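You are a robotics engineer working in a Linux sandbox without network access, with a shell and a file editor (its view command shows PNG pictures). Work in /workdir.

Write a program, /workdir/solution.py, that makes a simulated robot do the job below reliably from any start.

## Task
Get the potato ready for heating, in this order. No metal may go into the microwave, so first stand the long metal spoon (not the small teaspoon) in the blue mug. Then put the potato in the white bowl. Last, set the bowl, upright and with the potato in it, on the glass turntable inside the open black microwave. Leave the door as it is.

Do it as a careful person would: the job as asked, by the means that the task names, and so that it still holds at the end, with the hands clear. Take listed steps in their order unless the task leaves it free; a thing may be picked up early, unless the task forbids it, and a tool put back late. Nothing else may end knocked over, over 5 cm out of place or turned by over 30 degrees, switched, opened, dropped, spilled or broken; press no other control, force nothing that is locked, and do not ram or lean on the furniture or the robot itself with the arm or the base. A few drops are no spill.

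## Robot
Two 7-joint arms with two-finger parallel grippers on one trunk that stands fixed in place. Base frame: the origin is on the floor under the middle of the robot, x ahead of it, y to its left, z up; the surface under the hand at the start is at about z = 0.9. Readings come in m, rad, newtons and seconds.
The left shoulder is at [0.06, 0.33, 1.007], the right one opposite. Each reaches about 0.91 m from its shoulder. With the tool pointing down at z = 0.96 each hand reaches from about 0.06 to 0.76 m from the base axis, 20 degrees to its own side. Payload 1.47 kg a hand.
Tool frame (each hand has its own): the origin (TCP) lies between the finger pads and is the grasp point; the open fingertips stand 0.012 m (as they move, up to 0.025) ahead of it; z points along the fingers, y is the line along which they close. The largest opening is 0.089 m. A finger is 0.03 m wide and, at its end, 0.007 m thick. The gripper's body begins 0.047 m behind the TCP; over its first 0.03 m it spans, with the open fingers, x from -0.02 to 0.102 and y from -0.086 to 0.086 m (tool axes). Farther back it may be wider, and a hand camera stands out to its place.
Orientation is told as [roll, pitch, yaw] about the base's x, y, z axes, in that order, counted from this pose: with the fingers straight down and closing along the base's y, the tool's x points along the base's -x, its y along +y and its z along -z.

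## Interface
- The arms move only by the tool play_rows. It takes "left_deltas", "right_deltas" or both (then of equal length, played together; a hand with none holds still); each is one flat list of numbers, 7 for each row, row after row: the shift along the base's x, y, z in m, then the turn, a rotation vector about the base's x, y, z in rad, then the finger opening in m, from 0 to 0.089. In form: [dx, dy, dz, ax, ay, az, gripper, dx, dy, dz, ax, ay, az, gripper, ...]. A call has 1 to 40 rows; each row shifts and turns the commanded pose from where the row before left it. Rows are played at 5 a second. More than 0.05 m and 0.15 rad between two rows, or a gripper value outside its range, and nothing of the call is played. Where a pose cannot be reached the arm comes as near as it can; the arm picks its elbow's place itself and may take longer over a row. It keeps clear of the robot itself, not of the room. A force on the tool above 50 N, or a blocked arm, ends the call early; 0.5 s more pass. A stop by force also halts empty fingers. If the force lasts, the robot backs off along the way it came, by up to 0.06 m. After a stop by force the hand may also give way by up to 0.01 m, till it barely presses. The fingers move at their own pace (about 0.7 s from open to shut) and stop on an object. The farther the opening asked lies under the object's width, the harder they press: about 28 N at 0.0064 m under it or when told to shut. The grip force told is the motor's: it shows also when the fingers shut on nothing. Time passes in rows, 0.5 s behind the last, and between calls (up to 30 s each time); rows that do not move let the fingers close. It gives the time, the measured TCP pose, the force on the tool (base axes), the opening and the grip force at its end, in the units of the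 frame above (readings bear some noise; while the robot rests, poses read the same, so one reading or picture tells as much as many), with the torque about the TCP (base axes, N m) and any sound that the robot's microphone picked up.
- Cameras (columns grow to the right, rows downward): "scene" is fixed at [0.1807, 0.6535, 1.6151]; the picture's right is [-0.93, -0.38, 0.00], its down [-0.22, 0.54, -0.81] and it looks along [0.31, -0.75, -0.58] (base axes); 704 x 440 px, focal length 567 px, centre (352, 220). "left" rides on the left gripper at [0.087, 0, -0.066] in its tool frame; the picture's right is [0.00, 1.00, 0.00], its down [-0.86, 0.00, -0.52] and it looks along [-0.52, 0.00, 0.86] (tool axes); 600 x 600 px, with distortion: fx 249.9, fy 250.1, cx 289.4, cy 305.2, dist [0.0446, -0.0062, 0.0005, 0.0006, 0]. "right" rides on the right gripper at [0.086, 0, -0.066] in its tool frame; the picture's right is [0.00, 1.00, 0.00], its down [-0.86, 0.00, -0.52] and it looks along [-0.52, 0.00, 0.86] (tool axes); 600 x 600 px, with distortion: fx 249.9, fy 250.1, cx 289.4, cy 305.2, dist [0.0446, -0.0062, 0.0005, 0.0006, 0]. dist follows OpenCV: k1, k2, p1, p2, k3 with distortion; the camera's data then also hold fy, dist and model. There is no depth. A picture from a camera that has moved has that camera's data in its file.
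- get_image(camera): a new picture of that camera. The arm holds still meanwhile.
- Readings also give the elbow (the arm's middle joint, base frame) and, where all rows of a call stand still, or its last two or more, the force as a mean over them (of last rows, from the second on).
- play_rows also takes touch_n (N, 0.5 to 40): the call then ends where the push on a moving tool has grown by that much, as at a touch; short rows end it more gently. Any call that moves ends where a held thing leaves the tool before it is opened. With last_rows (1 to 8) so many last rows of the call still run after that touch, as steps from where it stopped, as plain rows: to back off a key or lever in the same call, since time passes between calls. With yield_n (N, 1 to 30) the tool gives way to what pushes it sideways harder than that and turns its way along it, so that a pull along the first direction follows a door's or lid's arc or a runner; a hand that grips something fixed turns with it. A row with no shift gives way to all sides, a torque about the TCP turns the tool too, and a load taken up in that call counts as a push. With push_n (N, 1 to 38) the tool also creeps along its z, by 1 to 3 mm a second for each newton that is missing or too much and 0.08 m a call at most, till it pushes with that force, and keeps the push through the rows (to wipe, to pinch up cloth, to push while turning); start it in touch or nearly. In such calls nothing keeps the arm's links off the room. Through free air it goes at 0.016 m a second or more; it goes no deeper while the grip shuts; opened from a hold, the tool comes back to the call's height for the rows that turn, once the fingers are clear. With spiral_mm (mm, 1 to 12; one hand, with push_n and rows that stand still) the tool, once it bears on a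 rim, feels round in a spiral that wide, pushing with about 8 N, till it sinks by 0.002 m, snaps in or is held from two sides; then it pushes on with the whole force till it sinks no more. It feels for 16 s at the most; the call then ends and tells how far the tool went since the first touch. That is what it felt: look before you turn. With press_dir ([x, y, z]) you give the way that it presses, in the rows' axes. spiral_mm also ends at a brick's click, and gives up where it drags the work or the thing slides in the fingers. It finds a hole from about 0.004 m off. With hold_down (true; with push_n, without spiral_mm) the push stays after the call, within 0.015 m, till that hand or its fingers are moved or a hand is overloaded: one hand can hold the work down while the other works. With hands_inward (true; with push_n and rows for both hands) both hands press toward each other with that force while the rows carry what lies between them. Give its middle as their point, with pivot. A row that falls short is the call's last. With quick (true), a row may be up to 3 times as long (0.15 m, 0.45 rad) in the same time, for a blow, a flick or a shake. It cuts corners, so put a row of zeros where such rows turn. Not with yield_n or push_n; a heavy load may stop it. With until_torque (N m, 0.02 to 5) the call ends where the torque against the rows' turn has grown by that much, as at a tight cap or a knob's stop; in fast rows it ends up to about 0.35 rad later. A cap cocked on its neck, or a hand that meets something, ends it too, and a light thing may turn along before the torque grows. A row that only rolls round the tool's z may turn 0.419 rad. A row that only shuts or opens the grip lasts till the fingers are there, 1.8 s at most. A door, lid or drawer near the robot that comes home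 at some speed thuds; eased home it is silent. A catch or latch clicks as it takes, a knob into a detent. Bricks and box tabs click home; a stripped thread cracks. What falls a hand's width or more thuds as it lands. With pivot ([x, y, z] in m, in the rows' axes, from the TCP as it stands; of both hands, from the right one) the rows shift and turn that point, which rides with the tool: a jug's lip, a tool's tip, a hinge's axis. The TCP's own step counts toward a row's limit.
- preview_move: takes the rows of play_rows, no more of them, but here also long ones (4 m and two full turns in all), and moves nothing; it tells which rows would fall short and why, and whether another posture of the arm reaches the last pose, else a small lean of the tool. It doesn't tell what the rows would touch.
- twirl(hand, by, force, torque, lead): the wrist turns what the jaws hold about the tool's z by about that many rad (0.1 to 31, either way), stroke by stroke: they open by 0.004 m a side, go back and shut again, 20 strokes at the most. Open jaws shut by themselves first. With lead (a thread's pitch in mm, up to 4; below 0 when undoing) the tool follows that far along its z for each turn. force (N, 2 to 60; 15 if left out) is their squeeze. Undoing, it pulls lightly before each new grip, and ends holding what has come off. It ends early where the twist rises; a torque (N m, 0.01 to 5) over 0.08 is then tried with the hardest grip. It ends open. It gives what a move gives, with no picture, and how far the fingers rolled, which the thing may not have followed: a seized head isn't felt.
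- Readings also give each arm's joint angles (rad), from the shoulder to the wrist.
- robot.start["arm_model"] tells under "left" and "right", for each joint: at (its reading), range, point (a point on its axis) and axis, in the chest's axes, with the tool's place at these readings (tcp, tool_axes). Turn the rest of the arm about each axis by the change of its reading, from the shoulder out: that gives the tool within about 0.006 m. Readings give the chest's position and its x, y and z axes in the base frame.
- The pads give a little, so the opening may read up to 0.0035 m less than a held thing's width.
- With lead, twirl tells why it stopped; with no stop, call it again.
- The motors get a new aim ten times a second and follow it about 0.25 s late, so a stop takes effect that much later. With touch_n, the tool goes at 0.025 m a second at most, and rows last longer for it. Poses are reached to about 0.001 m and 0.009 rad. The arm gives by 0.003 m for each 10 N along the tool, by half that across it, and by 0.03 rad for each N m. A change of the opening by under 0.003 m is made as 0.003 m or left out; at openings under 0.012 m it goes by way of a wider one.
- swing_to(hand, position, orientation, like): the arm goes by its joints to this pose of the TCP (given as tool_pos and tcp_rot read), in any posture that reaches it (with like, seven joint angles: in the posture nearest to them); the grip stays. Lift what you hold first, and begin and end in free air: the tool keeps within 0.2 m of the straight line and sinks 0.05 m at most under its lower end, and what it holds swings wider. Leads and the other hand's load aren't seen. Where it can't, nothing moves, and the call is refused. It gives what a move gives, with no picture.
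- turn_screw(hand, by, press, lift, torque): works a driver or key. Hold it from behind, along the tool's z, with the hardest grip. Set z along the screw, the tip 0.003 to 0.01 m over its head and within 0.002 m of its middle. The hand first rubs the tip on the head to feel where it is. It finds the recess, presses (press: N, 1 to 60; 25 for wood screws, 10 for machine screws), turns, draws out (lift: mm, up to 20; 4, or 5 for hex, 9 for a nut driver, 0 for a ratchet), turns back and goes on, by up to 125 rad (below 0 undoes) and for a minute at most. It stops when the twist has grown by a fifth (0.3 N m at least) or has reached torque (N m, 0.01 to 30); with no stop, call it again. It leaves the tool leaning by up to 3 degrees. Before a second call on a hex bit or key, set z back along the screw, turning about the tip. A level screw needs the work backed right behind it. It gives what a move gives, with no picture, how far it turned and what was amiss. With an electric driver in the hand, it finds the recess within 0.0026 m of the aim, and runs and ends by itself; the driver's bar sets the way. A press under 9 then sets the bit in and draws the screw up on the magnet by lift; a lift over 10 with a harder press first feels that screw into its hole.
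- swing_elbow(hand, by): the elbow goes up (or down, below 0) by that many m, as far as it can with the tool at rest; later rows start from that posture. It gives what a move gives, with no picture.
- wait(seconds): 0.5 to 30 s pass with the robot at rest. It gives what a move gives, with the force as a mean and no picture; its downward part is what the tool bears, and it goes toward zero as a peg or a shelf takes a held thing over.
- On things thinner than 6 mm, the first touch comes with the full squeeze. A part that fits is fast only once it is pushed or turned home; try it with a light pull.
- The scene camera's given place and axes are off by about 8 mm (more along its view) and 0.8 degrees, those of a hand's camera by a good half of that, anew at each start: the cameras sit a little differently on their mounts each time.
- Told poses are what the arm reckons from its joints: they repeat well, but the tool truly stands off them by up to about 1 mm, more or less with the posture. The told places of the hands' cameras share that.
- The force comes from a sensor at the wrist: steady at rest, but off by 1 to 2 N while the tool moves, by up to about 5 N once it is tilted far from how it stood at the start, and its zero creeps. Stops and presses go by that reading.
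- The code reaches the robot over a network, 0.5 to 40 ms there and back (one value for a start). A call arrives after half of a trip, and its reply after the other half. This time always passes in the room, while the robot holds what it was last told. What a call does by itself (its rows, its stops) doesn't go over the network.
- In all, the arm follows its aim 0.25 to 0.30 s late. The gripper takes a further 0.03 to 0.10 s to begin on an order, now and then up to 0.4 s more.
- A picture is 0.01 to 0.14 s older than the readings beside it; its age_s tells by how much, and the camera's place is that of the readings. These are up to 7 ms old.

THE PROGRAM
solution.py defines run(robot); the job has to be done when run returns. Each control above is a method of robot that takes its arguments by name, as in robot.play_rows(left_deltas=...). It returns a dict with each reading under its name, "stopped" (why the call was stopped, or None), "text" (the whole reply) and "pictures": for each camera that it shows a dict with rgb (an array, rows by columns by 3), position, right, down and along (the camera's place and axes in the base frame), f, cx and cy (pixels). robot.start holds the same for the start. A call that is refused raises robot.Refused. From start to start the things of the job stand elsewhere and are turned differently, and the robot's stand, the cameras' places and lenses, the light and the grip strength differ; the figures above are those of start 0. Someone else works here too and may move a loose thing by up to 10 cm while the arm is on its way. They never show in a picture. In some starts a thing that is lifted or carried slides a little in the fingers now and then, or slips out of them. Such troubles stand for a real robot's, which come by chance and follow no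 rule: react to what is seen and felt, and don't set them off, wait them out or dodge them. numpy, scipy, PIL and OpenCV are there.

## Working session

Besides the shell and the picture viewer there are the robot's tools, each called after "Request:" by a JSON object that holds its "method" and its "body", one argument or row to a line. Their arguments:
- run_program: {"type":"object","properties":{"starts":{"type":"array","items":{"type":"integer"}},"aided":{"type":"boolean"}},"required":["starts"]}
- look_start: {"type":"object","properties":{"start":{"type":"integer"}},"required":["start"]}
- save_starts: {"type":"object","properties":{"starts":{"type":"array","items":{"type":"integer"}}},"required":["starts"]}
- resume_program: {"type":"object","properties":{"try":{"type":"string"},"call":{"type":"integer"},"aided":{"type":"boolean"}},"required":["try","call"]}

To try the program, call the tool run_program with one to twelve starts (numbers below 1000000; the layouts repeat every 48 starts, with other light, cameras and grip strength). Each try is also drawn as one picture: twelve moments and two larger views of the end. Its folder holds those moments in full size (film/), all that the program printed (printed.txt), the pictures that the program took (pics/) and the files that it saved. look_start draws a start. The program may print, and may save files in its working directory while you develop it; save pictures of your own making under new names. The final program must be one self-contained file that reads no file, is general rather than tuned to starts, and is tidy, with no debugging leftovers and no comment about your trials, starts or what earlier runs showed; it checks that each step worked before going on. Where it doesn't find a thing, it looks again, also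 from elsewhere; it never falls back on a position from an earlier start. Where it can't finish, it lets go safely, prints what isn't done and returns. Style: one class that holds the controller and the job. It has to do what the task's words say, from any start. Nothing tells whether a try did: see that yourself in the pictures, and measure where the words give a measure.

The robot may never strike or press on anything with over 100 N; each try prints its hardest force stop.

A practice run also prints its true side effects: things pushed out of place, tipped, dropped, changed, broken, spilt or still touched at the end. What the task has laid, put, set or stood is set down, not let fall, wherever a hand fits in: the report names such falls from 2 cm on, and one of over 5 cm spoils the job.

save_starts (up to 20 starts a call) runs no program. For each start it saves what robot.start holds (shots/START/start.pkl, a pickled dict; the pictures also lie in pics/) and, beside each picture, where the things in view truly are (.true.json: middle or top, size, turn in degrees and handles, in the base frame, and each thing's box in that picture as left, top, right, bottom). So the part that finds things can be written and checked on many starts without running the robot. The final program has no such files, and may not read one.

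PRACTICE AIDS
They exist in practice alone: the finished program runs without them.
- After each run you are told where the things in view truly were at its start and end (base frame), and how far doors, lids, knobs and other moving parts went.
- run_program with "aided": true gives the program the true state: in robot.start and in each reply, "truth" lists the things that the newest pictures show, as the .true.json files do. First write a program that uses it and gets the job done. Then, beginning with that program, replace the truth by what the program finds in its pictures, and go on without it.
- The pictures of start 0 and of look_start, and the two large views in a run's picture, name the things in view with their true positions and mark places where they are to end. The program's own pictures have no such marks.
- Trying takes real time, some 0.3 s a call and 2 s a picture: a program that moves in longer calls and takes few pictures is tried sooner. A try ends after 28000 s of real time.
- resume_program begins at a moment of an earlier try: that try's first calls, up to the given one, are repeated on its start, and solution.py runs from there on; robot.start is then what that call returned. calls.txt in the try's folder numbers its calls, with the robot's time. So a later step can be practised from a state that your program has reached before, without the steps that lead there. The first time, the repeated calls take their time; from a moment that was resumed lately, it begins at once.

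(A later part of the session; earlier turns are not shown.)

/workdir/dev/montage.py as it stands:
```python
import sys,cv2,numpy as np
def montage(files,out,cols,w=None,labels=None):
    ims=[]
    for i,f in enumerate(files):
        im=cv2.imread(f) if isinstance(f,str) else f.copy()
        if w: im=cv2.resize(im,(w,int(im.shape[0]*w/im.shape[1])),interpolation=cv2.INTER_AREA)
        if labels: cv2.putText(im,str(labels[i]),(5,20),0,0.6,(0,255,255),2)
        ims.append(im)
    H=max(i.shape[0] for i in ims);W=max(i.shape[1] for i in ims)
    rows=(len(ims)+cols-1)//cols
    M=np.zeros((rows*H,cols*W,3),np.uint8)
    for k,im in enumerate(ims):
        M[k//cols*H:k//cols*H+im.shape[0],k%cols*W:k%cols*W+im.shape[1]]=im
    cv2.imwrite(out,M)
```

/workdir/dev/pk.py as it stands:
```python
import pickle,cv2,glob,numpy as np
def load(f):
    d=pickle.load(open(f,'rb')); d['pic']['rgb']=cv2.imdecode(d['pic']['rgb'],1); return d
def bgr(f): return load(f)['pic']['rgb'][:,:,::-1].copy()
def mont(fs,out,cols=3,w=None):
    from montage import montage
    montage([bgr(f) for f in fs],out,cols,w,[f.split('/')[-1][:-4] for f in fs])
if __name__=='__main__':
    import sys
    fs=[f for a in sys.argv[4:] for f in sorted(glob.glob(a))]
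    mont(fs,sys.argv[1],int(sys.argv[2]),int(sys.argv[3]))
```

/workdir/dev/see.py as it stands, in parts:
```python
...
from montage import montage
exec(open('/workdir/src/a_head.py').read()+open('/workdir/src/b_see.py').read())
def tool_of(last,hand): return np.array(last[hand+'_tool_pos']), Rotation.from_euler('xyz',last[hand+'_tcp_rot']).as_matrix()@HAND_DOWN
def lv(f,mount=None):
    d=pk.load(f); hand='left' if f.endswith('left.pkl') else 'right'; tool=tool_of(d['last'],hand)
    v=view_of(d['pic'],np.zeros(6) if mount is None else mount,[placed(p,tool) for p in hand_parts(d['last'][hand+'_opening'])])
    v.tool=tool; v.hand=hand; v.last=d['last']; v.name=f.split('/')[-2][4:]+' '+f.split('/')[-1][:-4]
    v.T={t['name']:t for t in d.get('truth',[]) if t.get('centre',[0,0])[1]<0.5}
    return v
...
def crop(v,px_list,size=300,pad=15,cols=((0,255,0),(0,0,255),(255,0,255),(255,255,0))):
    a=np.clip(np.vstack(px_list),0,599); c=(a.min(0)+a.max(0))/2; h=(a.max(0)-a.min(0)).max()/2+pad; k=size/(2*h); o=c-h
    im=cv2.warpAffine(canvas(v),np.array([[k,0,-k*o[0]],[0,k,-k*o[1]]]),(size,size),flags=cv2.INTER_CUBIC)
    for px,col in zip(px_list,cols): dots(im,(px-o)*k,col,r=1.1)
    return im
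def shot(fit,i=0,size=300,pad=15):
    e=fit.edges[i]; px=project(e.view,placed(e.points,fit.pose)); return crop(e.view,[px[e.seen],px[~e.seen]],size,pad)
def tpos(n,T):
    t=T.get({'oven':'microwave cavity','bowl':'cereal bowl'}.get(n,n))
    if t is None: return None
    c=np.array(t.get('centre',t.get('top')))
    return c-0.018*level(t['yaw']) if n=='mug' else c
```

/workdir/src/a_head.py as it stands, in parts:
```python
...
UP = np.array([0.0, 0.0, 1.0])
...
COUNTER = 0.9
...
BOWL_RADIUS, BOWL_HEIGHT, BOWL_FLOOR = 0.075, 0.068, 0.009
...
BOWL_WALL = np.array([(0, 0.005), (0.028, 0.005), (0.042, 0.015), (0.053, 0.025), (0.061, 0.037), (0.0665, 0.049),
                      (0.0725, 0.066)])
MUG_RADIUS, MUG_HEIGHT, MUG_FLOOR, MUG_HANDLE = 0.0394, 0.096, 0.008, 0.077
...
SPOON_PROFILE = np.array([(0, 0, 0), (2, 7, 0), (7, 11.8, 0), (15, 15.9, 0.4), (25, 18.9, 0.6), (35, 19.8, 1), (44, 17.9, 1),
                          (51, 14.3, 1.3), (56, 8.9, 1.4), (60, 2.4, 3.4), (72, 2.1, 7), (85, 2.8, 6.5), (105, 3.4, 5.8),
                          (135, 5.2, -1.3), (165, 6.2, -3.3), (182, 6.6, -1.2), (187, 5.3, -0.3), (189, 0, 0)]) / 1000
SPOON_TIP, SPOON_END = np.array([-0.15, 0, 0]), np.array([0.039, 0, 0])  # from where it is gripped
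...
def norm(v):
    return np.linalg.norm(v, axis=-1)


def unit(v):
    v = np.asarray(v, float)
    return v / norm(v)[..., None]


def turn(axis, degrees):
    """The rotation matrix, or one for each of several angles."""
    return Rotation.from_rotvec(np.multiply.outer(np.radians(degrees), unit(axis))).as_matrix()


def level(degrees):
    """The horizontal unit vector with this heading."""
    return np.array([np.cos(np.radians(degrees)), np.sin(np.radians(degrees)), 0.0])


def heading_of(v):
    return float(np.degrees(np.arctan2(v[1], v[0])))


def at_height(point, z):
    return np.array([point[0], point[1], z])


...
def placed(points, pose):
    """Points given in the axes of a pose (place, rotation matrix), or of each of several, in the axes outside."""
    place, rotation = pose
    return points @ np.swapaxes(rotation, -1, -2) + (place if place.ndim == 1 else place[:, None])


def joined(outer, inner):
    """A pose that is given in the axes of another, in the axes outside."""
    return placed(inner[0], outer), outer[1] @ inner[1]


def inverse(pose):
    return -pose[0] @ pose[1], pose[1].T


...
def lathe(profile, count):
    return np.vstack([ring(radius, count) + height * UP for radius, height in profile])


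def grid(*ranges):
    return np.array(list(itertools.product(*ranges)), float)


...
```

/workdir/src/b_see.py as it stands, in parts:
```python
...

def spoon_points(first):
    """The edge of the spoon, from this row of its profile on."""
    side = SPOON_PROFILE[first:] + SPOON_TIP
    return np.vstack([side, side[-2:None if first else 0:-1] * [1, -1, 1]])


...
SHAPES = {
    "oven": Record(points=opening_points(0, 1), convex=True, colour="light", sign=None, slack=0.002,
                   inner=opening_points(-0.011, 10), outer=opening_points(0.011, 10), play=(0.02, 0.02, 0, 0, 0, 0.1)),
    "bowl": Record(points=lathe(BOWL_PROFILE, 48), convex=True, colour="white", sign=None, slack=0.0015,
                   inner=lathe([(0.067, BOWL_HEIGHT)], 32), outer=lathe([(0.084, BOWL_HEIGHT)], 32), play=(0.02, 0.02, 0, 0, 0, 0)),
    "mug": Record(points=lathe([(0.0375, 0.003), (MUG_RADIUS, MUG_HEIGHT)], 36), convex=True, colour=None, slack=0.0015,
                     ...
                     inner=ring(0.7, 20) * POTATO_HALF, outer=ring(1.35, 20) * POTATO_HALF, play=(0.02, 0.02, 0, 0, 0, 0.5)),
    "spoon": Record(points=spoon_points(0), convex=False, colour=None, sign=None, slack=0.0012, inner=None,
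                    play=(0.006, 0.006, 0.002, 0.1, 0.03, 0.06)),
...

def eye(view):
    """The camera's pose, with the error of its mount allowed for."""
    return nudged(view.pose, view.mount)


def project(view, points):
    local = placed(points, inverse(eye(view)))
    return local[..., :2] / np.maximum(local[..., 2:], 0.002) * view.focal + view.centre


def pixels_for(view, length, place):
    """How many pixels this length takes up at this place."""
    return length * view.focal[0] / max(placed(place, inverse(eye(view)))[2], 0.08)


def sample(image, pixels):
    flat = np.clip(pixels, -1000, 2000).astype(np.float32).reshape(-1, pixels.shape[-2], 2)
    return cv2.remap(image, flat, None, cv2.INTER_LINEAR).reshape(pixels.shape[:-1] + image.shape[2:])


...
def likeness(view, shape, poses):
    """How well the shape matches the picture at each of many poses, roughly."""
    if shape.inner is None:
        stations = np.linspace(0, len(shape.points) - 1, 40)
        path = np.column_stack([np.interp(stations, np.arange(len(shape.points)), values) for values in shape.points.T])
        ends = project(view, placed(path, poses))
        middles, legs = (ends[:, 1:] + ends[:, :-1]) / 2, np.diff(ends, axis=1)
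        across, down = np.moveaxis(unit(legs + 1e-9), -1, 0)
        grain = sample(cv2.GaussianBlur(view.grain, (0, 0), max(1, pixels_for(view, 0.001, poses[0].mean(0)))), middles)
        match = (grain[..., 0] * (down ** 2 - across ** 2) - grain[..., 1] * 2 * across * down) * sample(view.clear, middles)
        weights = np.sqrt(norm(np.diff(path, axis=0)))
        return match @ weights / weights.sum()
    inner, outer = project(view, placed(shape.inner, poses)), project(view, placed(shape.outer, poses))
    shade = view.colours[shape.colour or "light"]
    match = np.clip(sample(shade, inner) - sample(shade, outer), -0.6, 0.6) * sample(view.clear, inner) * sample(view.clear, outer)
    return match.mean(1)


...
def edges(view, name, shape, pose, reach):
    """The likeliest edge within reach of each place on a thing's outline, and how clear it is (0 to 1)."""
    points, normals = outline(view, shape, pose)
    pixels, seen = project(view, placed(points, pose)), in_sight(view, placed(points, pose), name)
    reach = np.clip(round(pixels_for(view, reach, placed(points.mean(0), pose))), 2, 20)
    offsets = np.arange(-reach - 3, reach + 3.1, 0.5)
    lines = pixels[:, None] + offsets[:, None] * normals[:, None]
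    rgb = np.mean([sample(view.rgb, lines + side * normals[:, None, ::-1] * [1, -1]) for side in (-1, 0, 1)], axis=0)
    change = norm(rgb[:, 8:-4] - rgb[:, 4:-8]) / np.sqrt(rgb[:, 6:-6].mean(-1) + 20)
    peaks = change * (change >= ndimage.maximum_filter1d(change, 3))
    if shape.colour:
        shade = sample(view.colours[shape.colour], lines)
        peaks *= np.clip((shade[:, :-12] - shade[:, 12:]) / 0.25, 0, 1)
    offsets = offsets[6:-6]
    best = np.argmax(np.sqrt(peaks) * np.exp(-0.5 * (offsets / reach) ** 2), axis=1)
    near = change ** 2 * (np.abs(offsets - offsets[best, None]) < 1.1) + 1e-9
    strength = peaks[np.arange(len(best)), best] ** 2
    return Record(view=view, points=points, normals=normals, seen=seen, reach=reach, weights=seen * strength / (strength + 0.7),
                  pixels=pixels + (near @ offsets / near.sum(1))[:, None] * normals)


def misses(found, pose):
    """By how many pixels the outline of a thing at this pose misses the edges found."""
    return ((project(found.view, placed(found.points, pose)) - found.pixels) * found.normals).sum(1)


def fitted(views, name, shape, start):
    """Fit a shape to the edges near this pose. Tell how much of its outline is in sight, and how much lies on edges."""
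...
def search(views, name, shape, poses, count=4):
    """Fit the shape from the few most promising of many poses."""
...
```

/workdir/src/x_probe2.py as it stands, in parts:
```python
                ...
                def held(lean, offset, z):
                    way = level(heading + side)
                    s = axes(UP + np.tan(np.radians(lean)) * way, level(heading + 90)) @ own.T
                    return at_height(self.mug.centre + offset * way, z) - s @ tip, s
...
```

View /tmp/v/m.png

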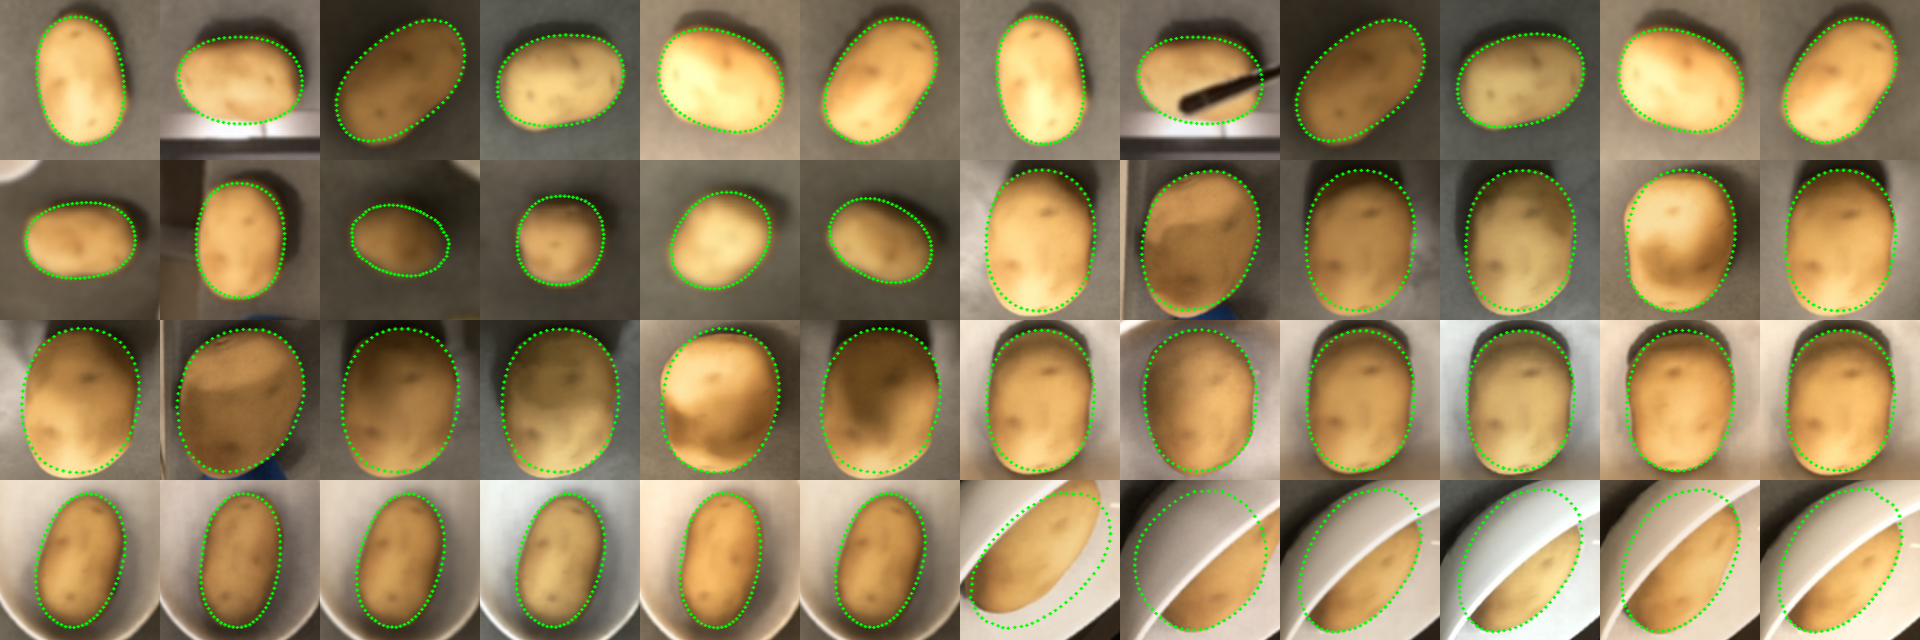

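```bash
cd /workdir/dev; cat >> ../src/b_see.py <<'E'


def spoon_at(tips, headings, slopes, rolls=0):
    """The poses of a spoon with its tip at these places and its handle rising toward these headings."""
    turns = turn(UP, headings) @ turn([0, -1, 0], slopes) @ turn([1, 0, 0], rolls)
    return tips - turns @ SPOON_TIP, turns


def spoon_in_bowl(foot):
    """The ways for the spoon to lie with its head in the bowl and its handle on the rim."""
    along, across, headings = grid(np.arange(-0.051, 0, 0.006), np.arange(-0.02, 0.021, 0.004), np.arange(0, 360, 2)).T
    heights = 0.008 + np.interp(np.hypot(along, across), *BOWL_WALL.T)
    slopes = np.degrees(np.arctan2(BOWL_HEIGHT + 0.002 - heights, np.sqrt(0.0735 ** 2 - across ** 2) - along))
    return spoon_at(foot + (turn(UP, headings) @ np.column_stack([along, across, heights])[..., None])[..., 0], headings, slopes)


def spoon_in_mug(foot):
    """The ways for the spoon to lean in the mug."""
    across, headings, slopes, rolls = grid([-0.012, 0, 0.012], np.arange(0, 360, 3), range(54, 75, 3), (0, 60, -60)).T
    along = 0.032 - (MUG_HEIGHT - MUG_FLOOR) / np.tan(np.radians(slopes))
    tips = np.column_stack([along, across, 0 * along + MUG_FLOOR])
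    return spoon_at(foot + (turn(UP, headings) @ tips[..., None])[..., 0], headings, slopes, rolls)


def slid_poses(tool, held):
    """The ways for a thing to have slid between the pads from this pose in the hand."""
    table = grid(np.arange(-0.012, 0.04, 0.003), np.arange(-0.003, 0.004, 0.0015), np.arange(-0.012, 0.025, 0.004), np.arange(-50, 21, 1.5))
    turns = turn([0, 1, 0], table[:, 3])
    shifts = (turns @ held[1] @ (table[:, :3] * [-1, 1, -1])[..., None])[..., 0]
    return joined(tool, (held[0] + shifts, turns @ held[1]))
E
cat > s3.py <<'E'
from see import *
M=pickle.load(open('/tmp/mounts2.pkl','rb'))
ims=[]
def cen(pose): return placed(np.array([-0.0555,0,0.0]),pose)
def test(tags,fam,shape,show=True):
  s=f'{"+".join(tags)[:22]:22s}'
  for r in M:
    vs=[lv(f,M[r]['right'] if 'right' in f else None) for tag in tags for f in sorted(glob.glob(f'../runs/{r}/*{tag}.pkl'))[:1]]; v=vs[0]
    T={}
    for u in [lv(f) for f in sorted(glob.glob(f'../runs/{r}/p03*'))]+vs: T.update(u.T)
    t0=time.time(); fits=search(vs,'spoon',shape,fam(v,T,r)); fits.sort(key=lambda q:-q.matched); t=tpos('spoon',T)
    if not fits: s+=' |none'; continue
    q=fits[0]; others=[o for o in fits if norm(cen(o.pose)-cen(q.pose))>0.012]
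    s+=f" |{q.matched:.2f}/{q.seen:.2f} r{q.rough:.2f} e{norm(cen(q.pose)-t)*1000:.0f} o{max([o.matched for o in others],default=0):.2f} r{max([o.rough for o in others],default=0):.2f}"
    if show: ims.append(shot(q,0,240,8))
  print(s,f'{time.time()-t0:.1f}s')
bowl=lambda v,T,r: spoon_in_bowl(at_height(tpos('bowl',T),COUNTER))
mug=lambda v,T,r: spoon_in_mug(at_height(tpos('mug',T),COUNTER))
def hand(v,T,r):
    a=lv(glob.glob(f'../runs/{r}/*atspoon*')[0]); t=a.T['spoon']; u=level(t['yaw']+180)
    pose=spoon_at(at_height(np.array(t['centre'])-0.083*u,0.9136),heading_of(u),29.4)
    return slid_poses(v.tool,joined(inverse(a.tool),pose))
S=SHAPES['spoon']; H=Record(**{**vars(S),'play':(0.008,0.002,0.008,0.08,0.1,0.03)}); G=Record(**{**vars(S),'points':spoon_points(12),'play':(0.004,0.004,0.004,0.5,0.05,0.05)})
if __name__=='__main__':
    test(['p03_survey_right'],bowl,S,0); test(['abovespoon_right'],bowl,S,0); test(['p14_survey_right'],bowl,S,0); test(['p22_survey_right'],bowl,S,0)
    test(['liftspoon_right'],hand,H); test(['abovemug_right'],hand,H); test(['overmug_right'],hand,H)
    test(['p14_survey_right'],mug,G); test(['awaymug_right'],mug,G); test(['p14_survey_right','p15_survey_left'],mug,G,0); test(['p03_survey_right'],mug,G,0); test(['p03_survey_right','p04_survey_left'],mug,G,0)
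    montage(ims,'/tmp/v/m.png',6,240)
E
python3 s3.py
```

```text
p03_survey_right       |0.87/1.00 r0.61 e2 o0.00 r0.00 |0.83/1.00 r0.54 e1 o0.00 r0.00 |0.80/1.00 r0.53 e1 o0.00 r0.00 |0.82/1.00 r0.56 e1 o0.00 r0.00 |0.81/1.00 r0.54 e2 o0.00 r0.00 |0.84/1.00 r0.53 e1 o0.00 r0.00 0.2s
abovespoon_right       |0.85/1.00 r0.45 e2 o0.00 r0.00 |0.89/1.00 r0.42 e2 o0.00 r0.00 |0.83/1.00 r0.45 e2 o0.62 r0.28 |0.90/1.00 r0.47 e1 o0.00 r0.00 |0.90/1.00 r0.26 e1 o0.00 r0.00 |0.87/1.00 r0.43 e2 o0.00 r0.00 0.2s
p14_survey_right       |0.27/1.00 r0.10 e262 o0.24 r0.10 |0.25/0.78 r0.12 e278 o0.23 r0.11 |0.19/0.95 r0.13 e294 o0.17 r0.12 |0.20/0.69 r0.13 e235 o0.16 r0.11 |0.17/0.77 r0.11 e263 o0.15 r0.11 |0.17/0.80 r0.10 e266 o0.15 r0.10 0.2s
p22_survey_right       |0.37/1.00 r0.27 e271 o0.34 r0.30 |0.38/1.00 r0.35 e163 o0.00 r0.00 |0.36/1.00 r0.28 e199 o0.36 r0.28 |0.41/1.00 r0.29 e143 o0.35 r0.28 |0.37/1.00 r0.31 e170 o0.33 r0.32 |0.41/1.00 r0.30 e177 o0.22 r0.25 0.2s
liftspoon_right        |0.58/0.67 r0.35 e2 o0.56 r0.39 |0.66/0.70 r0.42 e1 o0.52 r0.39 |0.63/0.72 r0.38 e2 o0.57 r0.42 |0.67/0.72 r0.38 e1 o0.54 r0.37 |0.65/0.69 r0.43 e1 o0.49 r0.35 |0.67/0.72 r0.39 e1 o0.55 r0.37 0.4s
abovemug_right         |0.57/0.67 r0.42 e2 o0.00 r0.00 |0.62/0.80 r0.38 e38 o0.60 r0.42 |0.58/0.72 r0.41 e1 o0.44 r0.37 |0.59/0.72 r0.36 e1 o0.52 r0.33 |0.59/0.70 r0.35 e4 o0.00 r0.00 |0.59/0.69 r0.34 e1 o0.42 r0.38 0.4s
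overmug_right          |0.58/0.81 r0.34 e47 o0.55 r0.38 |0.61/0.75 r0.34 e11 o0.59 r0.36 |0.58/0.75 r0.38 e14 o0.57 r0.42 |0.49/0.70 r0.31 e2 o0.49 r0.36 |0.57/0.73 r0.33 e1 o0.00 r0.00 |0.53/0.78 r0.32 e30 o0.51 r0.35 0.6s
p14_survey_right       |0.78/1.00 r0.54 e10 o0.77 r0.50 |0.80/1.00 r0.62 e6 o0.62 r0.61 |0.71/1.00 r0.63 e11 o0.68 r0.60 |0.74/1.00 r0.51 e17 o0.60 r0.46 |0.79/1.00 r0.43 e13 o0.64 r0.53 |0.77/1.00 r0.64 e4 o0.68 r0.64 0.1s
awaymug_right          |0.80/1.00 r0.28 e4 o0.64 r0.37 |0.83/1.00 r0.40 e76 o0.81 r0.44 |0.84/1.00 r0.52 e51 o0.83 r0.53 |0.93/1.00 r0.35 e11 o0.78 r0.45 |0.71/1.00 r0.41 e58 o0.70 r0.41 |0.72/1.00 r0.56 e3 o0.60 r0.37 0.1s
p14_survey_right+p15_s |1.54/2.00 r0.79 e2 o1.32 r0.57 |1.34/2.00 r0.59 e5 o0.97 r0.51 |1.35/2.00 r0.87 e5 o1.18 r0.78 |1.55/2.00 r0.96 e5 o1.49 r0.94 |1.34/2.00 r0.69 e6 o1.27 r0.77 |1.35/2.00 r0.87 e7 o1.07 r0.58 0.2s
p03_survey_right       |0.71/1.00 r0.45 e236 o0.52 r0.41 |0.61/1.00 r0.48 e216 o0.55 r0.56 |0.70/1.00 r0.49 e161 o0.55 r0.49 |0.69/1.00 r0.50 e146 o0.58 r0.48 |0.70/1.00 r0.47 e163 o0.59 r0.55 |0.56/1.00 r0.15 e161 o0.33 r0.15 0.1s
p03_survey_right+p04_s |1.03/2.00 r0.47 e287 o0.92 r0.68 |1.06/2.00 r0.41 e212 o0.97 r0.48 |1.06/2.00 r0.73 e135 o0.92 r0.60 |1.22/2.00 r0.61 e152 o1.10 r0.77 |1.09/2.00 r0.85 e153 o0.68 r0.72 |1.05/2.00 r0.50 e185 o0.92 r0.55 0.2s
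```

View /tmp/v/m.png

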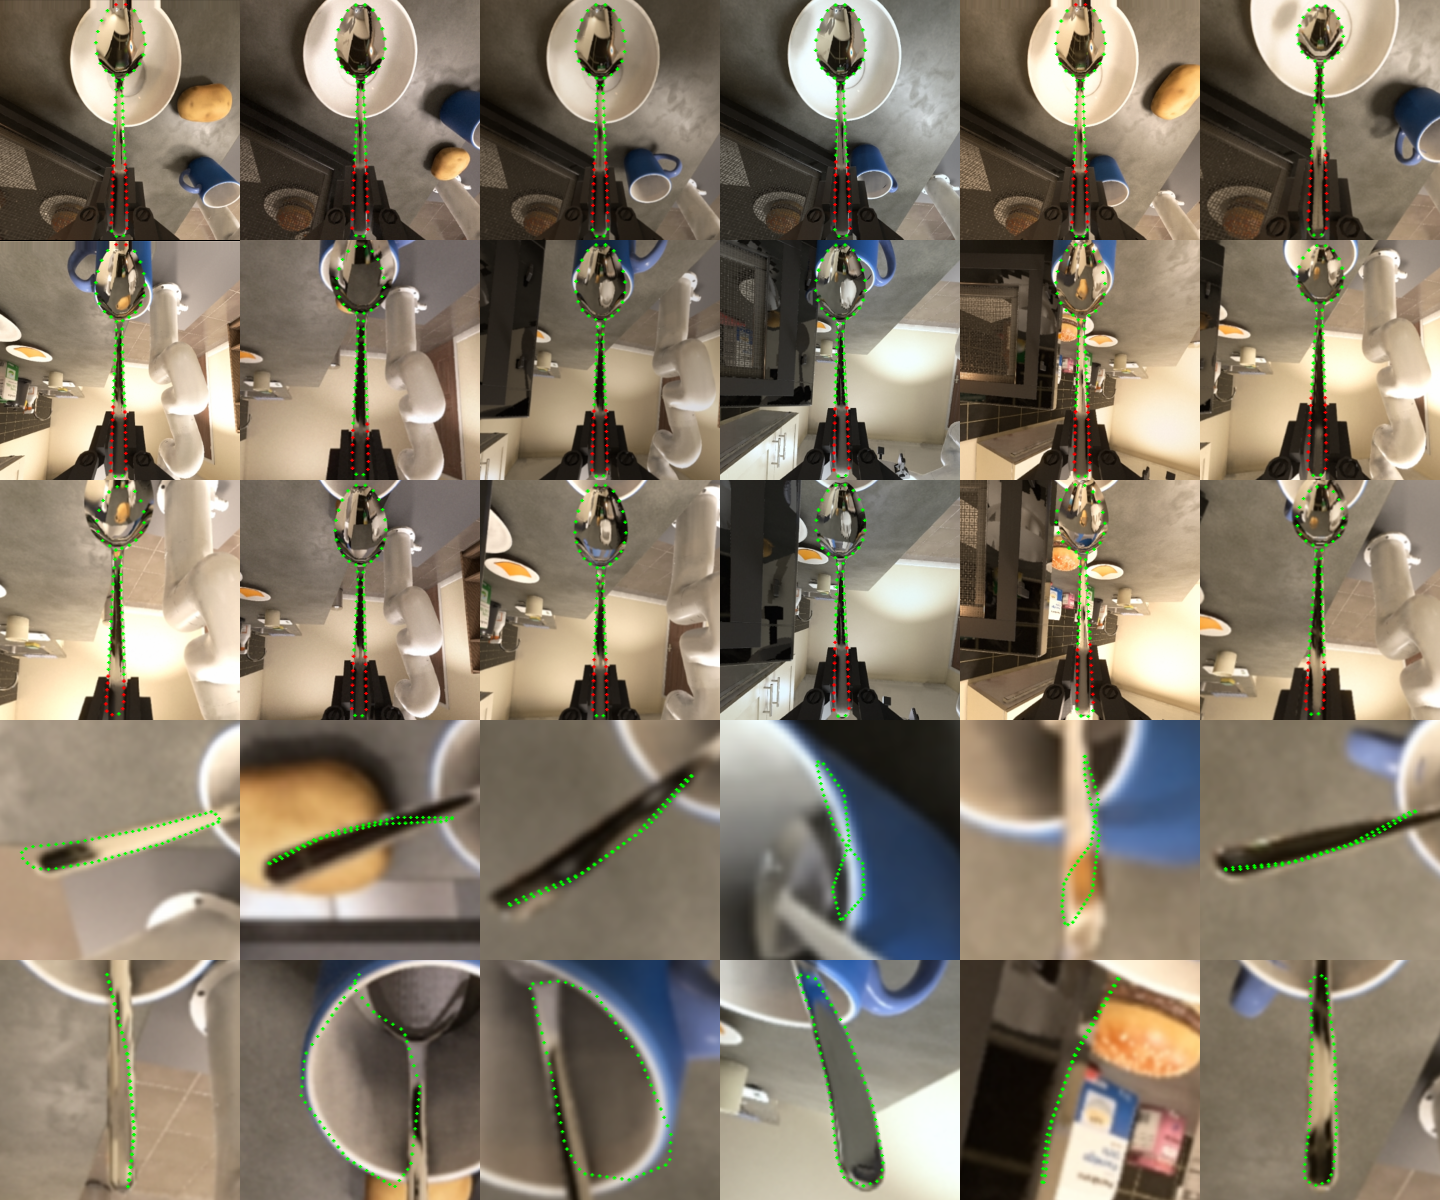

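```bash
cd /workdir/dev; python3 - <<'E'
s=open('/workdir/src/b_see.py').read()
s=s.replace('''    peaks = change * (change >= ndimage.maximum_filter1d(change, 3))
''','''    facing = (unit(sample(view.grain, lines[:, 6:-6]) + 1e-9) * doubled(normals)[:, None]).sum(-1)
    peaks = change * (change >= ndimage.maximum_filter1d(change, 3)) * np.clip(4 * facing - 2.5, 0, 1)
''')
s=s.replace('''def eye(view):''','''def doubled(directions):
    across, down = np.moveaxis(directions, -1, 0)
    return np.stack([across ** 2 - down ** 2, 2 * across * down], -1)


def eye(view):''')
s=s.replace('''        across, down = np.moveaxis(unit(legs + 1e-9), -1, 0)
''','')
s=s.replace("(grain[..., 0] * (down ** 2 - across ** 2) - grain[..., 1] * 2 * across * down) * sample","-(grain * doubled(unit(legs + 1e-9))).sum(-1) * sample")
old=s[s.index('def spoon_in_mug'):s.index('def slid_poses')]
new='''def spoon_in_mug(foot):
    """The ways for the spoon to lean in the mug."""
    across, headings, slopes, rolls = grid([-0.012, 0, 0.012], np.arange(0, 360, 2), range(52, 71, 3), range(0, 360, 60)).T
    along = 0.034 - (MUG_HEIGHT - MUG_FLOOR) / np.tan(np.radians(slopes))
    tips = np.column_stack([along, across, 0 * along + MUG_FLOOR])
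    return spoon_at(foot + (turn(UP, headings) @ tips[..., None])[..., 0], headings, slopes, rolls)


def handle_likeness(view, poses):
    """How well a thin rod shows along the spoon's handle, and no farther, at each of many poses."""
    ways = np.append(np.linspace(0.075, 0.183, 16), [0.203, 0.21, 0.217])
    path = np.column_stack([ways, 0 * ways, np.interp(ways, *SPOON_PROFILE.T[::2])]) + SPOON_TIP
    middles = project(view, placed(path, poses))
    across = unit(middles[:, -1] - middles[:, 0])[:, None, ::-1] * [1, -1] * (1.5 + pixels_for(view, 0.008, poses[0].mean(0)))
    shade = np.sqrt(view.rgb + 20)
    own, left, right = (sample(shade, middles + side * across) for side in (0, 1, -1))
    ridge = np.maximum(((own - left) * (own - right)).sum(-1), 0)
    ridge = ridge / (ridge + 0.6) * sample(view.clear * (1 - view.colours["blue"]), middles)
    return ridge[:, :16].mean(1) - 0.3 * ridge[:, 16:].mean(1)


'''
open('/workdir/src/b_see.py','w').write(s.replace(old,new))
E
cat > s4.py <<'E'
from s3 import *
# calibrate the left mounts crudely on the mug and bowl
for r in M:
    v=lv(glob.glob(f'../runs/{r}/p04*')[0],M[r]['left']); M[r]['left'][:]=0
    F=[(fitted([v],n,SHAPES[n],(at_height(tpos(n,v.T),0.9),np.eye(3))),(at_height(tpos(n,v.T),0.9),np.eye(3))) for n in ('mug','bowl') if tpos(n,v.T) is not None]
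    def res(x):
        v.mount[:]=x; return np.concatenate([misses(f.edges[0],p)*f.edges[0].weights for f,p in F]+[x/([0.004]*3+[0.005]*3)*2])
    res(optimize.least_squares(res,np.zeros(6),loss='cauchy',x_scale=0.001).x)
pickle.dump(M,open('/tmp/mounts3.pkl','wb'))
ims=[]
for tags in (['p14*','p15*'],['p22*','p23*'],['p03*','p04*']):
  s=''
  for r in M:
    vs=[lv(f,M[r]['right' if 'right' in f else 'left']) for tag in tags for f in sorted(glob.glob(f'../runs/{r}/{tag}.pkl'))[:1]]; T={**vs[1].T,**vs[0].T}
    P=spoon_in_mug(at_height(tpos('mug',T),COUNTER)); sc=np.concatenate([np.array([handle_likeness(v,(P[0][i:i+8000],P[1][i:i+8000])) for v in vs]) for i in range(0,len(P[0]),8000)],1)
    tot=sc.mean(0)+sc.min(0); b=np.argmax(tot); pose=(P[0][b],P[1][b]); far=norm(P[0]-pose[0])>0.04
    s+=f"|{tot[b]:.2f} {sc[0,b]:.2f} {sc[1,b]:.2f} o{tot[far].max():.2f} e{norm(cen(pose)-tpos('spoon',T))*1000:.0f} "
    if tags[0]!='p22*':
      for v in vs: ims.append(crop(v,[project(v,placed(np.linspace(SPOON_TIP,SPOON_END,8),pose))],160,15))
  print(s)
montage(ims,'/tmp/v/m.png',12,160)
test(['liftspoon_right'],hand,H); test(['abovemug_right'],hand,H); test(['overmug_right'],hand,H)
E
python3 s4.py
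```

```text
|1.47 0.77 0.73 o0.93 e4 |1.53 0.88 0.73 o0.89 e4 |1.49 0.80 0.72 o0.88 e5 |1.65 0.79 0.91 o0.90 e4 |1.47 0.78 0.72 o1.04 e8 |1.68 0.90 0.82 o0.82 e8 
|1.49 0.80 0.73 o0.89 e6 |1.61 0.80 0.82 o1.05 e2 |1.45 0.83 0.69 o0.88 e4 |1.74 0.86 0.91 o0.90 e4 |1.38 0.76 0.66 o1.17 e8 |1.64 0.89 0.79 o0.82 e8 
|0.87 0.43 0.45 o0.80 e236 |1.20 0.58 0.66 o1.06 e206 |0.96 0.95 0.32 o0.75 e142 |1.26 0.90 0.54 o0.84 e147 |1.10 0.76 0.48 o1.04 e153 |0.85 0.31 0.77 o0.72 e179 
liftspoon_right        |0.58/0.67 r0.36 e2 o0.52 r0.39 |0.63/0.70 r0.42 e2 o0.55 r0.39 |0.60/0.73 r0.37 e8 o0.45 r0.42 |0.65/0.70 r0.42 e1 o0.46 r0.37 |0.63/0.69 r0.43 e2 o0.47 r0.35 |0.64/0.70 r0.39 e2 o0.55 r0.37 0.4s
abovemug_right         |0.58/0.77 r0.35 e25 o0.57 r0.42 |0.56/0.72 r0.42 e3 o0.50 r0.39 |0.53/0.72 r0.41 e1 o0.00 r0.00 |0.55/0.72 r0.36 e3 o0.48 r0.33 |0.59/0.69 r0.34 e1 o0.53 r0.35 |0.58/0.69 r0.34 e2 o0.45 r0.38 0.6s
overmug_right          |0.54/0.83 r0.34 e54 o0.52 r0.38 |0.58/0.72 r0.38 e3 o0.57 r0.36 |0.54/0.72 r0.39 e3 o0.49 r0.40 |0.46/0.78 r0.34 e27 o0.41 r0.31 |0.56/0.67 r0.33 e1 o0.00 r0.00 |0.50/0.78 r0.32 e21 o0.49 r0.35 0.6s
```

View /tmp/v/m.png

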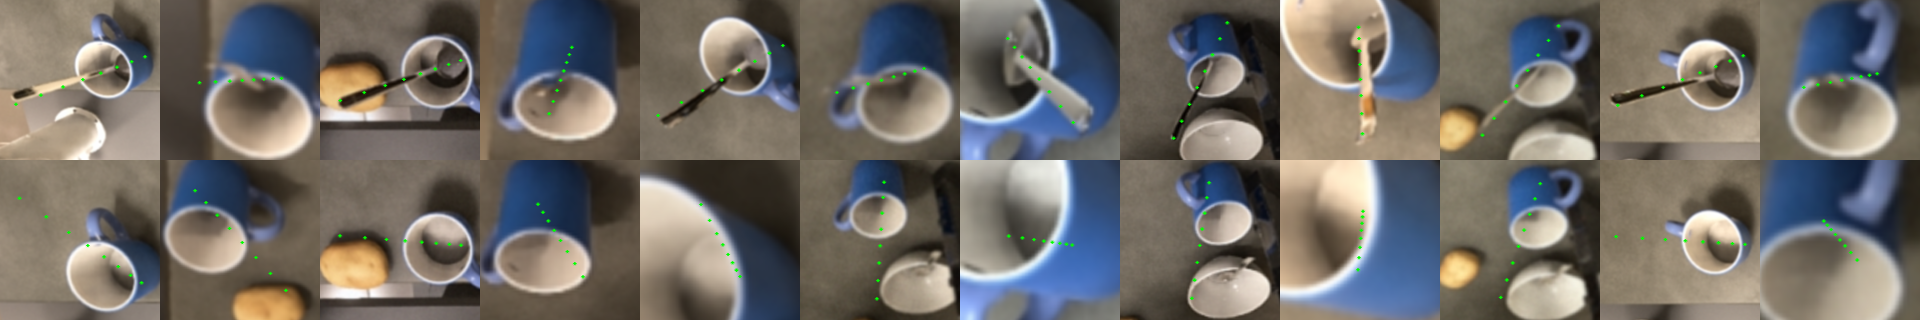

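```bash
cd /workdir/dev; python3 - <<'E'
s=open('/workdir/src/b_see.py').read()
old=s[s.index('def handle_likeness'):s.index('def slid_poses')]
new='''def handle_likeness(view, mug, poses):
    """At each of many poses of the spoon: how much of its handle would show, and how much shows as a thin rod."""
    ways = np.append(np.linspace(0.075, 0.183, 16), [0.203, 0.21, 0.217])
    path = np.column_stack([ways, 0 * ways, np.interp(ways, *SPOON_PROFILE.T[::2])]) + SPOON_TIP
    middles = project(view, placed(path, poses))
    length, width = middles[:, 15] - middles[:, 0], 1.5 + pixels_for(view, 0.008, poses[0].mean(0))
    shade = np.sqrt(view.rgb + 20)
    own, left, right = (sample(shade, middles + side * width * unit(length)[:, None, ::-1] * [1, -1]) for side in (0, 1, -1))
    ridge = np.maximum(((own - left) * (own - right)).sum(-1), 0)
    clear = view.clear * (1 - view.colours["blue"])
    rim = project(view, mug + lathe([(MUG_RADIUS - 0.002, MUG_HEIGHT)], 36))
    cv2.polylines(clear, [np.round(rim).astype(np.int32)], True, 0, int(width))
    shown = sample(clear, middles) * np.minimum(norm(length) / 50, 1)[:, None] / 16
    return shown[:, :16].sum(1), (shown * ridge / (ridge + 0.6)) @ np.where(ways < 0.19, 1, -1.5)


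'''
s=s.replace(old,new)
s=s.replace('''def spoon_points(first):
    """The edge of the spoon, from this row of its profile on."""
    side = SPOON_PROFILE[first:] + SPOON_TIP
    return np.vstack([side, side[-2:None if first else 0:-1] * [1, -1, 1]])
''','''def spoon_points(rows):
    """The edge of the spoon, as far as so many rows of its profile go."""
    side = SPOON_PROFILE[:rows] + SPOON_TIP
    return np.vstack([side[:0:-1] * [1, -1, 1], side])
''').replace('spoon_points(0)','spoon_points(18)')
open('/workdir/src/b_see.py','w').write(s)
E
cat > s4.py <<'E'
from see import *
M=pickle.load(open('/tmp/mounts3.pkl','rb'))
def cen(pose): return placed(np.array([-0.0555,0,0.0]),pose)
for tags in (['p14*','p15*'],['p22*','p23*'],['p03*','p04*']):
  s=''
  for r in M:
    vs=[lv(f,M[r]['right' if 'right' in f else 'left']) for tag in tags for f in sorted(glob.glob(f'../runs/{r}/{tag}.pkl'))[:1]]; T={**vs[1].T,**vs[0].T}
    mug=at_height(tpos('mug',T),COUNTER); P=spoon_in_mug(mug); sc=np.array([handle_likeness(v,mug,P) for v in vs]).sum(0)
    tot=sc[1]/(sc[0]+0.3); b=np.argmax(tot); pose=(P[0][b],P[1][b]); far=norm(P[0]-pose[0])>0.04
    s+=f"|{tot[b]:.2f} {sc[0,b]:.2f} o{tot[far].max():.2f} e{norm(cen(pose)-tpos('spoon',T))*1000:.0f} "
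  print(s)
def hand(v,r):
    a=lv(glob.glob(f'../runs/{r}/*atspoon*')[0]); t=a.T['spoon']; u=level(t['yaw']+180)
    pose=spoon_at(at_height(np.array(t['centre'])-0.083*u,0.9136),heading_of(u),29.4)
    return slid_poses(v.tool,joined(inverse(a.tool),pose))
for rows,slack in ((11,0.0006),(12,0.0006),(18,0.0006)):
 H=Record(**{**vars(SHAPES['spoon']),'play':(0.008,0.002,0.008,0.08,0.1,0.03),'points':spoon_points(rows),'slack':slack})
 for tag in ('liftspoon','abovemug','overmug'):
  s=f'{rows} {tag:10s}'
  for r in M:
    v=lv(sorted(glob.glob(f'../runs/{r}/*{tag}*'))[0],M[r]['right']); fits=search([v],'spoon',H,hand(v,r),8); key=lambda q:q.matched/(q.seen+0.1); fits.sort(key=lambda q:-key(q)); q=fits[0]
    others=[o for o in fits if norm(placed(SPOON_TIP,o.pose)-placed(SPOON_TIP,q.pose))>0.012]
    s+=f" |{key(q):.2f} r{q.rough:.2f} e{norm(cen(q.pose)-tpos('spoon',v.T))*1000:.0f} o{max([key(o) for o in others],default=0):.2f}"
  print(s)
E
python3 s4.py
```

```text
|0.70 0.96 o0.37 e7 |0.73 0.99 o0.39 e2 |0.73 1.08 o0.31 e11 |0.75 1.39 o0.38 e4 |0.74 1.44 o0.44 e9 |0.74 0.98 o0.35 e5 
|0.68 0.88 o0.39 e11 |0.70 1.50 o0.43 e12 |0.74 1.10 o0.32 e11 |0.76 1.39 o0.42 e4 |0.71 1.45 o0.46 e9 |0.73 0.94 o0.28 e2 
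|0.37 1.12 o0.35 e223 |0.48 1.02 o0.44 e208 |0.36 1.06 o0.31 e150 |0.50 1.00 o0.37 e143 |0.50 1.06 o0.44 e151 |0.30 1.46 o0.26 e168 
11 liftspoon  |0.70 r0.40 e1 o0.38 |0.74 r0.35 e5 o0.36 |0.69 r0.49 e3 o0.44 |0.75 r0.50 e1 o0.32 |0.80 r0.52 e1 o0.33 |0.73 r0.55 e2 o0.44
11 abovemug   |0.67 r0.47 e1 o0.50 |0.58 r0.50 e5 o0.43 |0.49 r0.31 e4 o0.41 |0.53 r0.43 e3 o0.36 |0.53 r0.43 e4 o0.49 |0.66 r0.39 e1 o0.35
11 overmug    |0.58 r0.38 e2 o0.43 |0.68 r0.20 e3 o0.33 |0.49 r0.29 e7 o0.41 |0.46 r0.34 e2 o0.35 |0.59 r0.33 e1 o0.33 |0.51 r0.33 e53 o0.43
12 liftspoon  |0.66 r0.42 e0 o0.46 |0.71 r0.40 e3 o0.38 |0.67 r0.51 e3 o0.48 |0.71 r0.36 e1 o0.41 |0.74 r0.52 e1 o0.41 |0.70 r0.39 e7 o0.45
12 abovemug   |0.61 r0.51 e3 o0.42 |0.53 r0.50 e5 o0.47 |0.50 r0.46 e5 o0.32 |0.55 r0.42 e3 o0.38 |0.50 r0.45 e3 o0.49 |0.65 r0.39 e2 o0.39
12 overmug    |0.57 r0.43 e2 o0.46 |0.55 r0.40 e1 o0.43 |0.54 r0.48 e1 o0.49 |0.41 r0.27 e14 o0.41 |0.60 r0.34 e1 o0.28 |0.44 r0.31 e57 o0.41
18 liftspoon  |0.68 r0.37 e2 o0.50 |0.67 r0.39 e2 o0.39 |0.65 r0.35 e0 o0.44 |0.67 r0.41 e1 o0.52 |0.77 r0.41 e2 o0.53 |0.68 r0.36 e2 o0.53
18 abovemug   |0.51 r0.39 e10 o0.44 |0.45 r0.38 e14 o0.41 |0.49 r0.37 e2 o0.40 |0.51 r0.33 e0 o0.39 |0.57 r0.34 e2 o0.47 |0.53 r0.39 e8 o0.40
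18 overmug    |0.47 r0.30 e3 o0.37 |0.49 r0.31 e4 o0.37 |0.45 r0.42 e1 o0.41 |0.42 r0.36 e26 o0.36 |0.59 r0.32 e17 o0.51 |0.42 r0.34 e11 o0.36
```

```bash
cd /workdir; for r in 0 1 4 9 15 17; do echo "== $r"; grep -E "truth (atspoon|liftspoon|abovemug|overmug|inmug) spoon|truth (atpotato|liftpotato|overbowl) potato|truth (atbowl|bowlup|porch|set) cereal" runs/016_start$r/printed.txt | sed -E 's/ +truth / /; s/\(\[[^]]*\], /(/; s/\[0\.[0-9]+, [01]\.[0-9]+\] in hand//; s/cereal bowl|potato |spoon //2; s/ +/ /g' | tr '\n' ';' | cut -c1-700; echo; done
```

```text
== 0
 41.6 liftspoon (-82.0, 33) [1.014, 1.133] in hand [ 0.053 -0. 0.035] 0.0121; 53.7 abovemug spoon (-78.0, 86) [1.019, 1.209] in hand [ 0.052 -0. 0.035] 0.0121; 56.3 overmug spoon (-77.0, 86) [1.018, 1.208] in hand [0.053 0.001 0.034] 0.0121; 62.5 inmug spoon (-75.0, 66) [ 0.053 -0. 0.034] 0.0121; 84.9 liftpotato (-166.0, 1) [1.009, 1.062] in hand [0. 0. 0.008] 0.0656; 87.1 overbowl potato (165.0, 2) [1.007, 1.063] in hand [-0. -0.001 0.008] 0.0656; 125.7 bowlup cereal bowl (-90.0, 1) [0.022 0.054 0.039] 0.0148; 129.8 porch cereal bowl (-153.0, 2) [0.024 0.052 0.038] 0.0145; 137.1 set cereal bowl (-153.0, 1) [0.022 0.054 0.037] 0.0139;

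== 1
 38.0 liftspoon (-81.0, 33) [1.015, 1.134] in hand [ 0.051 -0.001 0.034] 0.0119; 41.6 abovemug spoon (-80.0, 86) [1.018, 1.208] in hand [0.051 0. 0.035] 0.0119; 44.1 overmug spoon (-80.0, 86) [1.019, 1.209] in hand [ 0.052 -0. 0.035] 0.0119; 50.4 inmug spoon (-75.0, 60) [0.054 0. 0.028] 0.0119; 79.9 liftpotato (-83.0, 4) [1.007, 1.065] in hand [0.003 0.001 0.013] 0.0626; 83.8 overbowl potato (-13.0, 4) [1.008, 1.066] in hand [0.003 0.001 0.013] 0.0626; 115.5 bowlup cereal bowl (-91.0, 1) [0.022 0.053 0.039] 0.0148; 120.5 porch cereal bowl (-150.0, 1) [1.0, 1.07] in hand [0.022 0.054 0.038] 0.0148; 128.0 set cereal bowl (-151.0, 1) [0.023 0.054 0.039] 0.0148;

== 4
 40.1 liftspoon (-81.0, 33) [1.015, 1.134] in hand [0.052 0.001 0.035] 0.0122; 43.4 abovemug spoon (27.0, 91) [1.017, 1.209] in hand [0.052 0.001 0.035] 0.0122; 45.9 overmug spoon (26.0, 91) [1.019, 1.211] in hand [0.052 0.002 0.034] 0.0122; 51.9 inmug spoon (-20.0, 79) [ 0.052 -0. 0.032] 0.0122; 74.8 liftpotato (135.0, 0) [1.009, 1.062] in hand [-0. -0.001 0.008] 0.0656; 78.0 overbowl potato (165.0, 1) [1.01, 1.063] in hand [ 0. -0.001 0.008] 0.0656; 109.3 bowlup cereal bowl (-90.0, 1) [0.023 0.054 0.038] 0.0147; 113.3 porch cereal bowl (-150.0, 0) [1.001, 1.071] in hand [0.023 0.053 0.04 ] 0.0147; 120.6 set cereal bowl (-150.0, 0) [0.024 0.054 0.038] 0.0147;

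== 9
 45.3 liftspoon (-81.0, 33) [1.016, 1.133] in hand [0.052 0. 0.033] 0.012; 48.6 abovemug spoon (48.0, 96) [1.018, 1.211] in hand [0.052 0. 0.033] 0.012; 51.2 overmug spoon (53.0, 96) [1.018, 1.211] in hand [0.052 0. 0.033] 0.012; 56.9 inmug spoon (22.0, 96) [0.052 0.001 0.033] 0.012; 80.3 liftpotato (102.0, 1) [1.009, 1.063] in hand [-0. 0. 0.008] 0.0656; 83.8 overbowl potato (165.0, 1) [1.01, 1.063] in hand [-0.001 0.001 0.008] 0.0656; 115.5 bowlup cereal bowl (-91.0, 0) [0.022 0.053 0.039] 0.0148; 120.5 porch cereal bowl (-151.0, 0) [1.001, 1.069] in hand [0.022 0.053 0.039] 0.0148; 127.8 set cereal bowl (-151.0, 0) [0.022 0.054 0.039] 0.0148;

== 15
 48.9 liftspoon (-82.0, 33) [1.015, 1.134] in hand [0.052 0.001 0.034] 0.0121; 57.6 abovemug spoon (25.0, 96) [1.018, 1.21] in hand [0.051 0.001 0.034] 0.0121; 60.2 overmug spoon (23.0, 96) [1.018, 1.21] in hand [0.051 0.001 0.034] 0.0121; 66.0 inmug spoon (-11.0, 95) [ 0.052 -0. 0.034] 0.0121; 98.9 liftpotato (76.0, 0) [1.009, 1.062] in hand [0.001 0. 0.008] 0.0656; 102.4 overbowl potato (-14.0, 0) [1.008, 1.061] in hand [0.001 0. 0.008] 0.0656; 144.9 bowlup cereal bowl (-90.0, 1) [0.022 0.053 0.038] 0.0147; 149.7 porch cereal bowl (-150.0, 0) [1.001, 1.07] in hand [0.022 0.054 0.038] 0.0147; 157.3 set cereal bowl (-150.0, 1) [0.023 0.054 0.038] 0.0147;

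== 17
 41.5 liftspoon (-81.0, 49) [0.04 0. 0.06] 0.0119; 51.9 abovemug spoon (105.0, 98) [1.011, 1.201] in hand [0.043 0. 0.057] 0.0119; 54.4 overmug spoon (-74.0, 78) [1.02, 1.209] in hand [0.043 0.001 0.056] 0.0119; 61.2 inmug spoon (-74.0, 57) [0.044 0.001 0.055] 0.0119; 85.2 liftpotato (152.0, 1) [1.009, 1.062] in hand [-0.001 -0.001 0.008] 0.0656; 88.1 overbowl potato (165.0, 4) [1.004, 1.064] in hand [-0.001 -0.001 0.009] 0.0656; 128.5 bowlup cereal bowl (-88.0, 1) [0.023 0.055 0.039] 0.015; 132.9 porch cereal bowl (-148.0, 1) [1.001, 1.072] in hand [0.024 0.053 0.039] 0.015; 141.1 set cereal bowl (-148.0, 1) [0.023 0.055 0.037] 0.0143;
```

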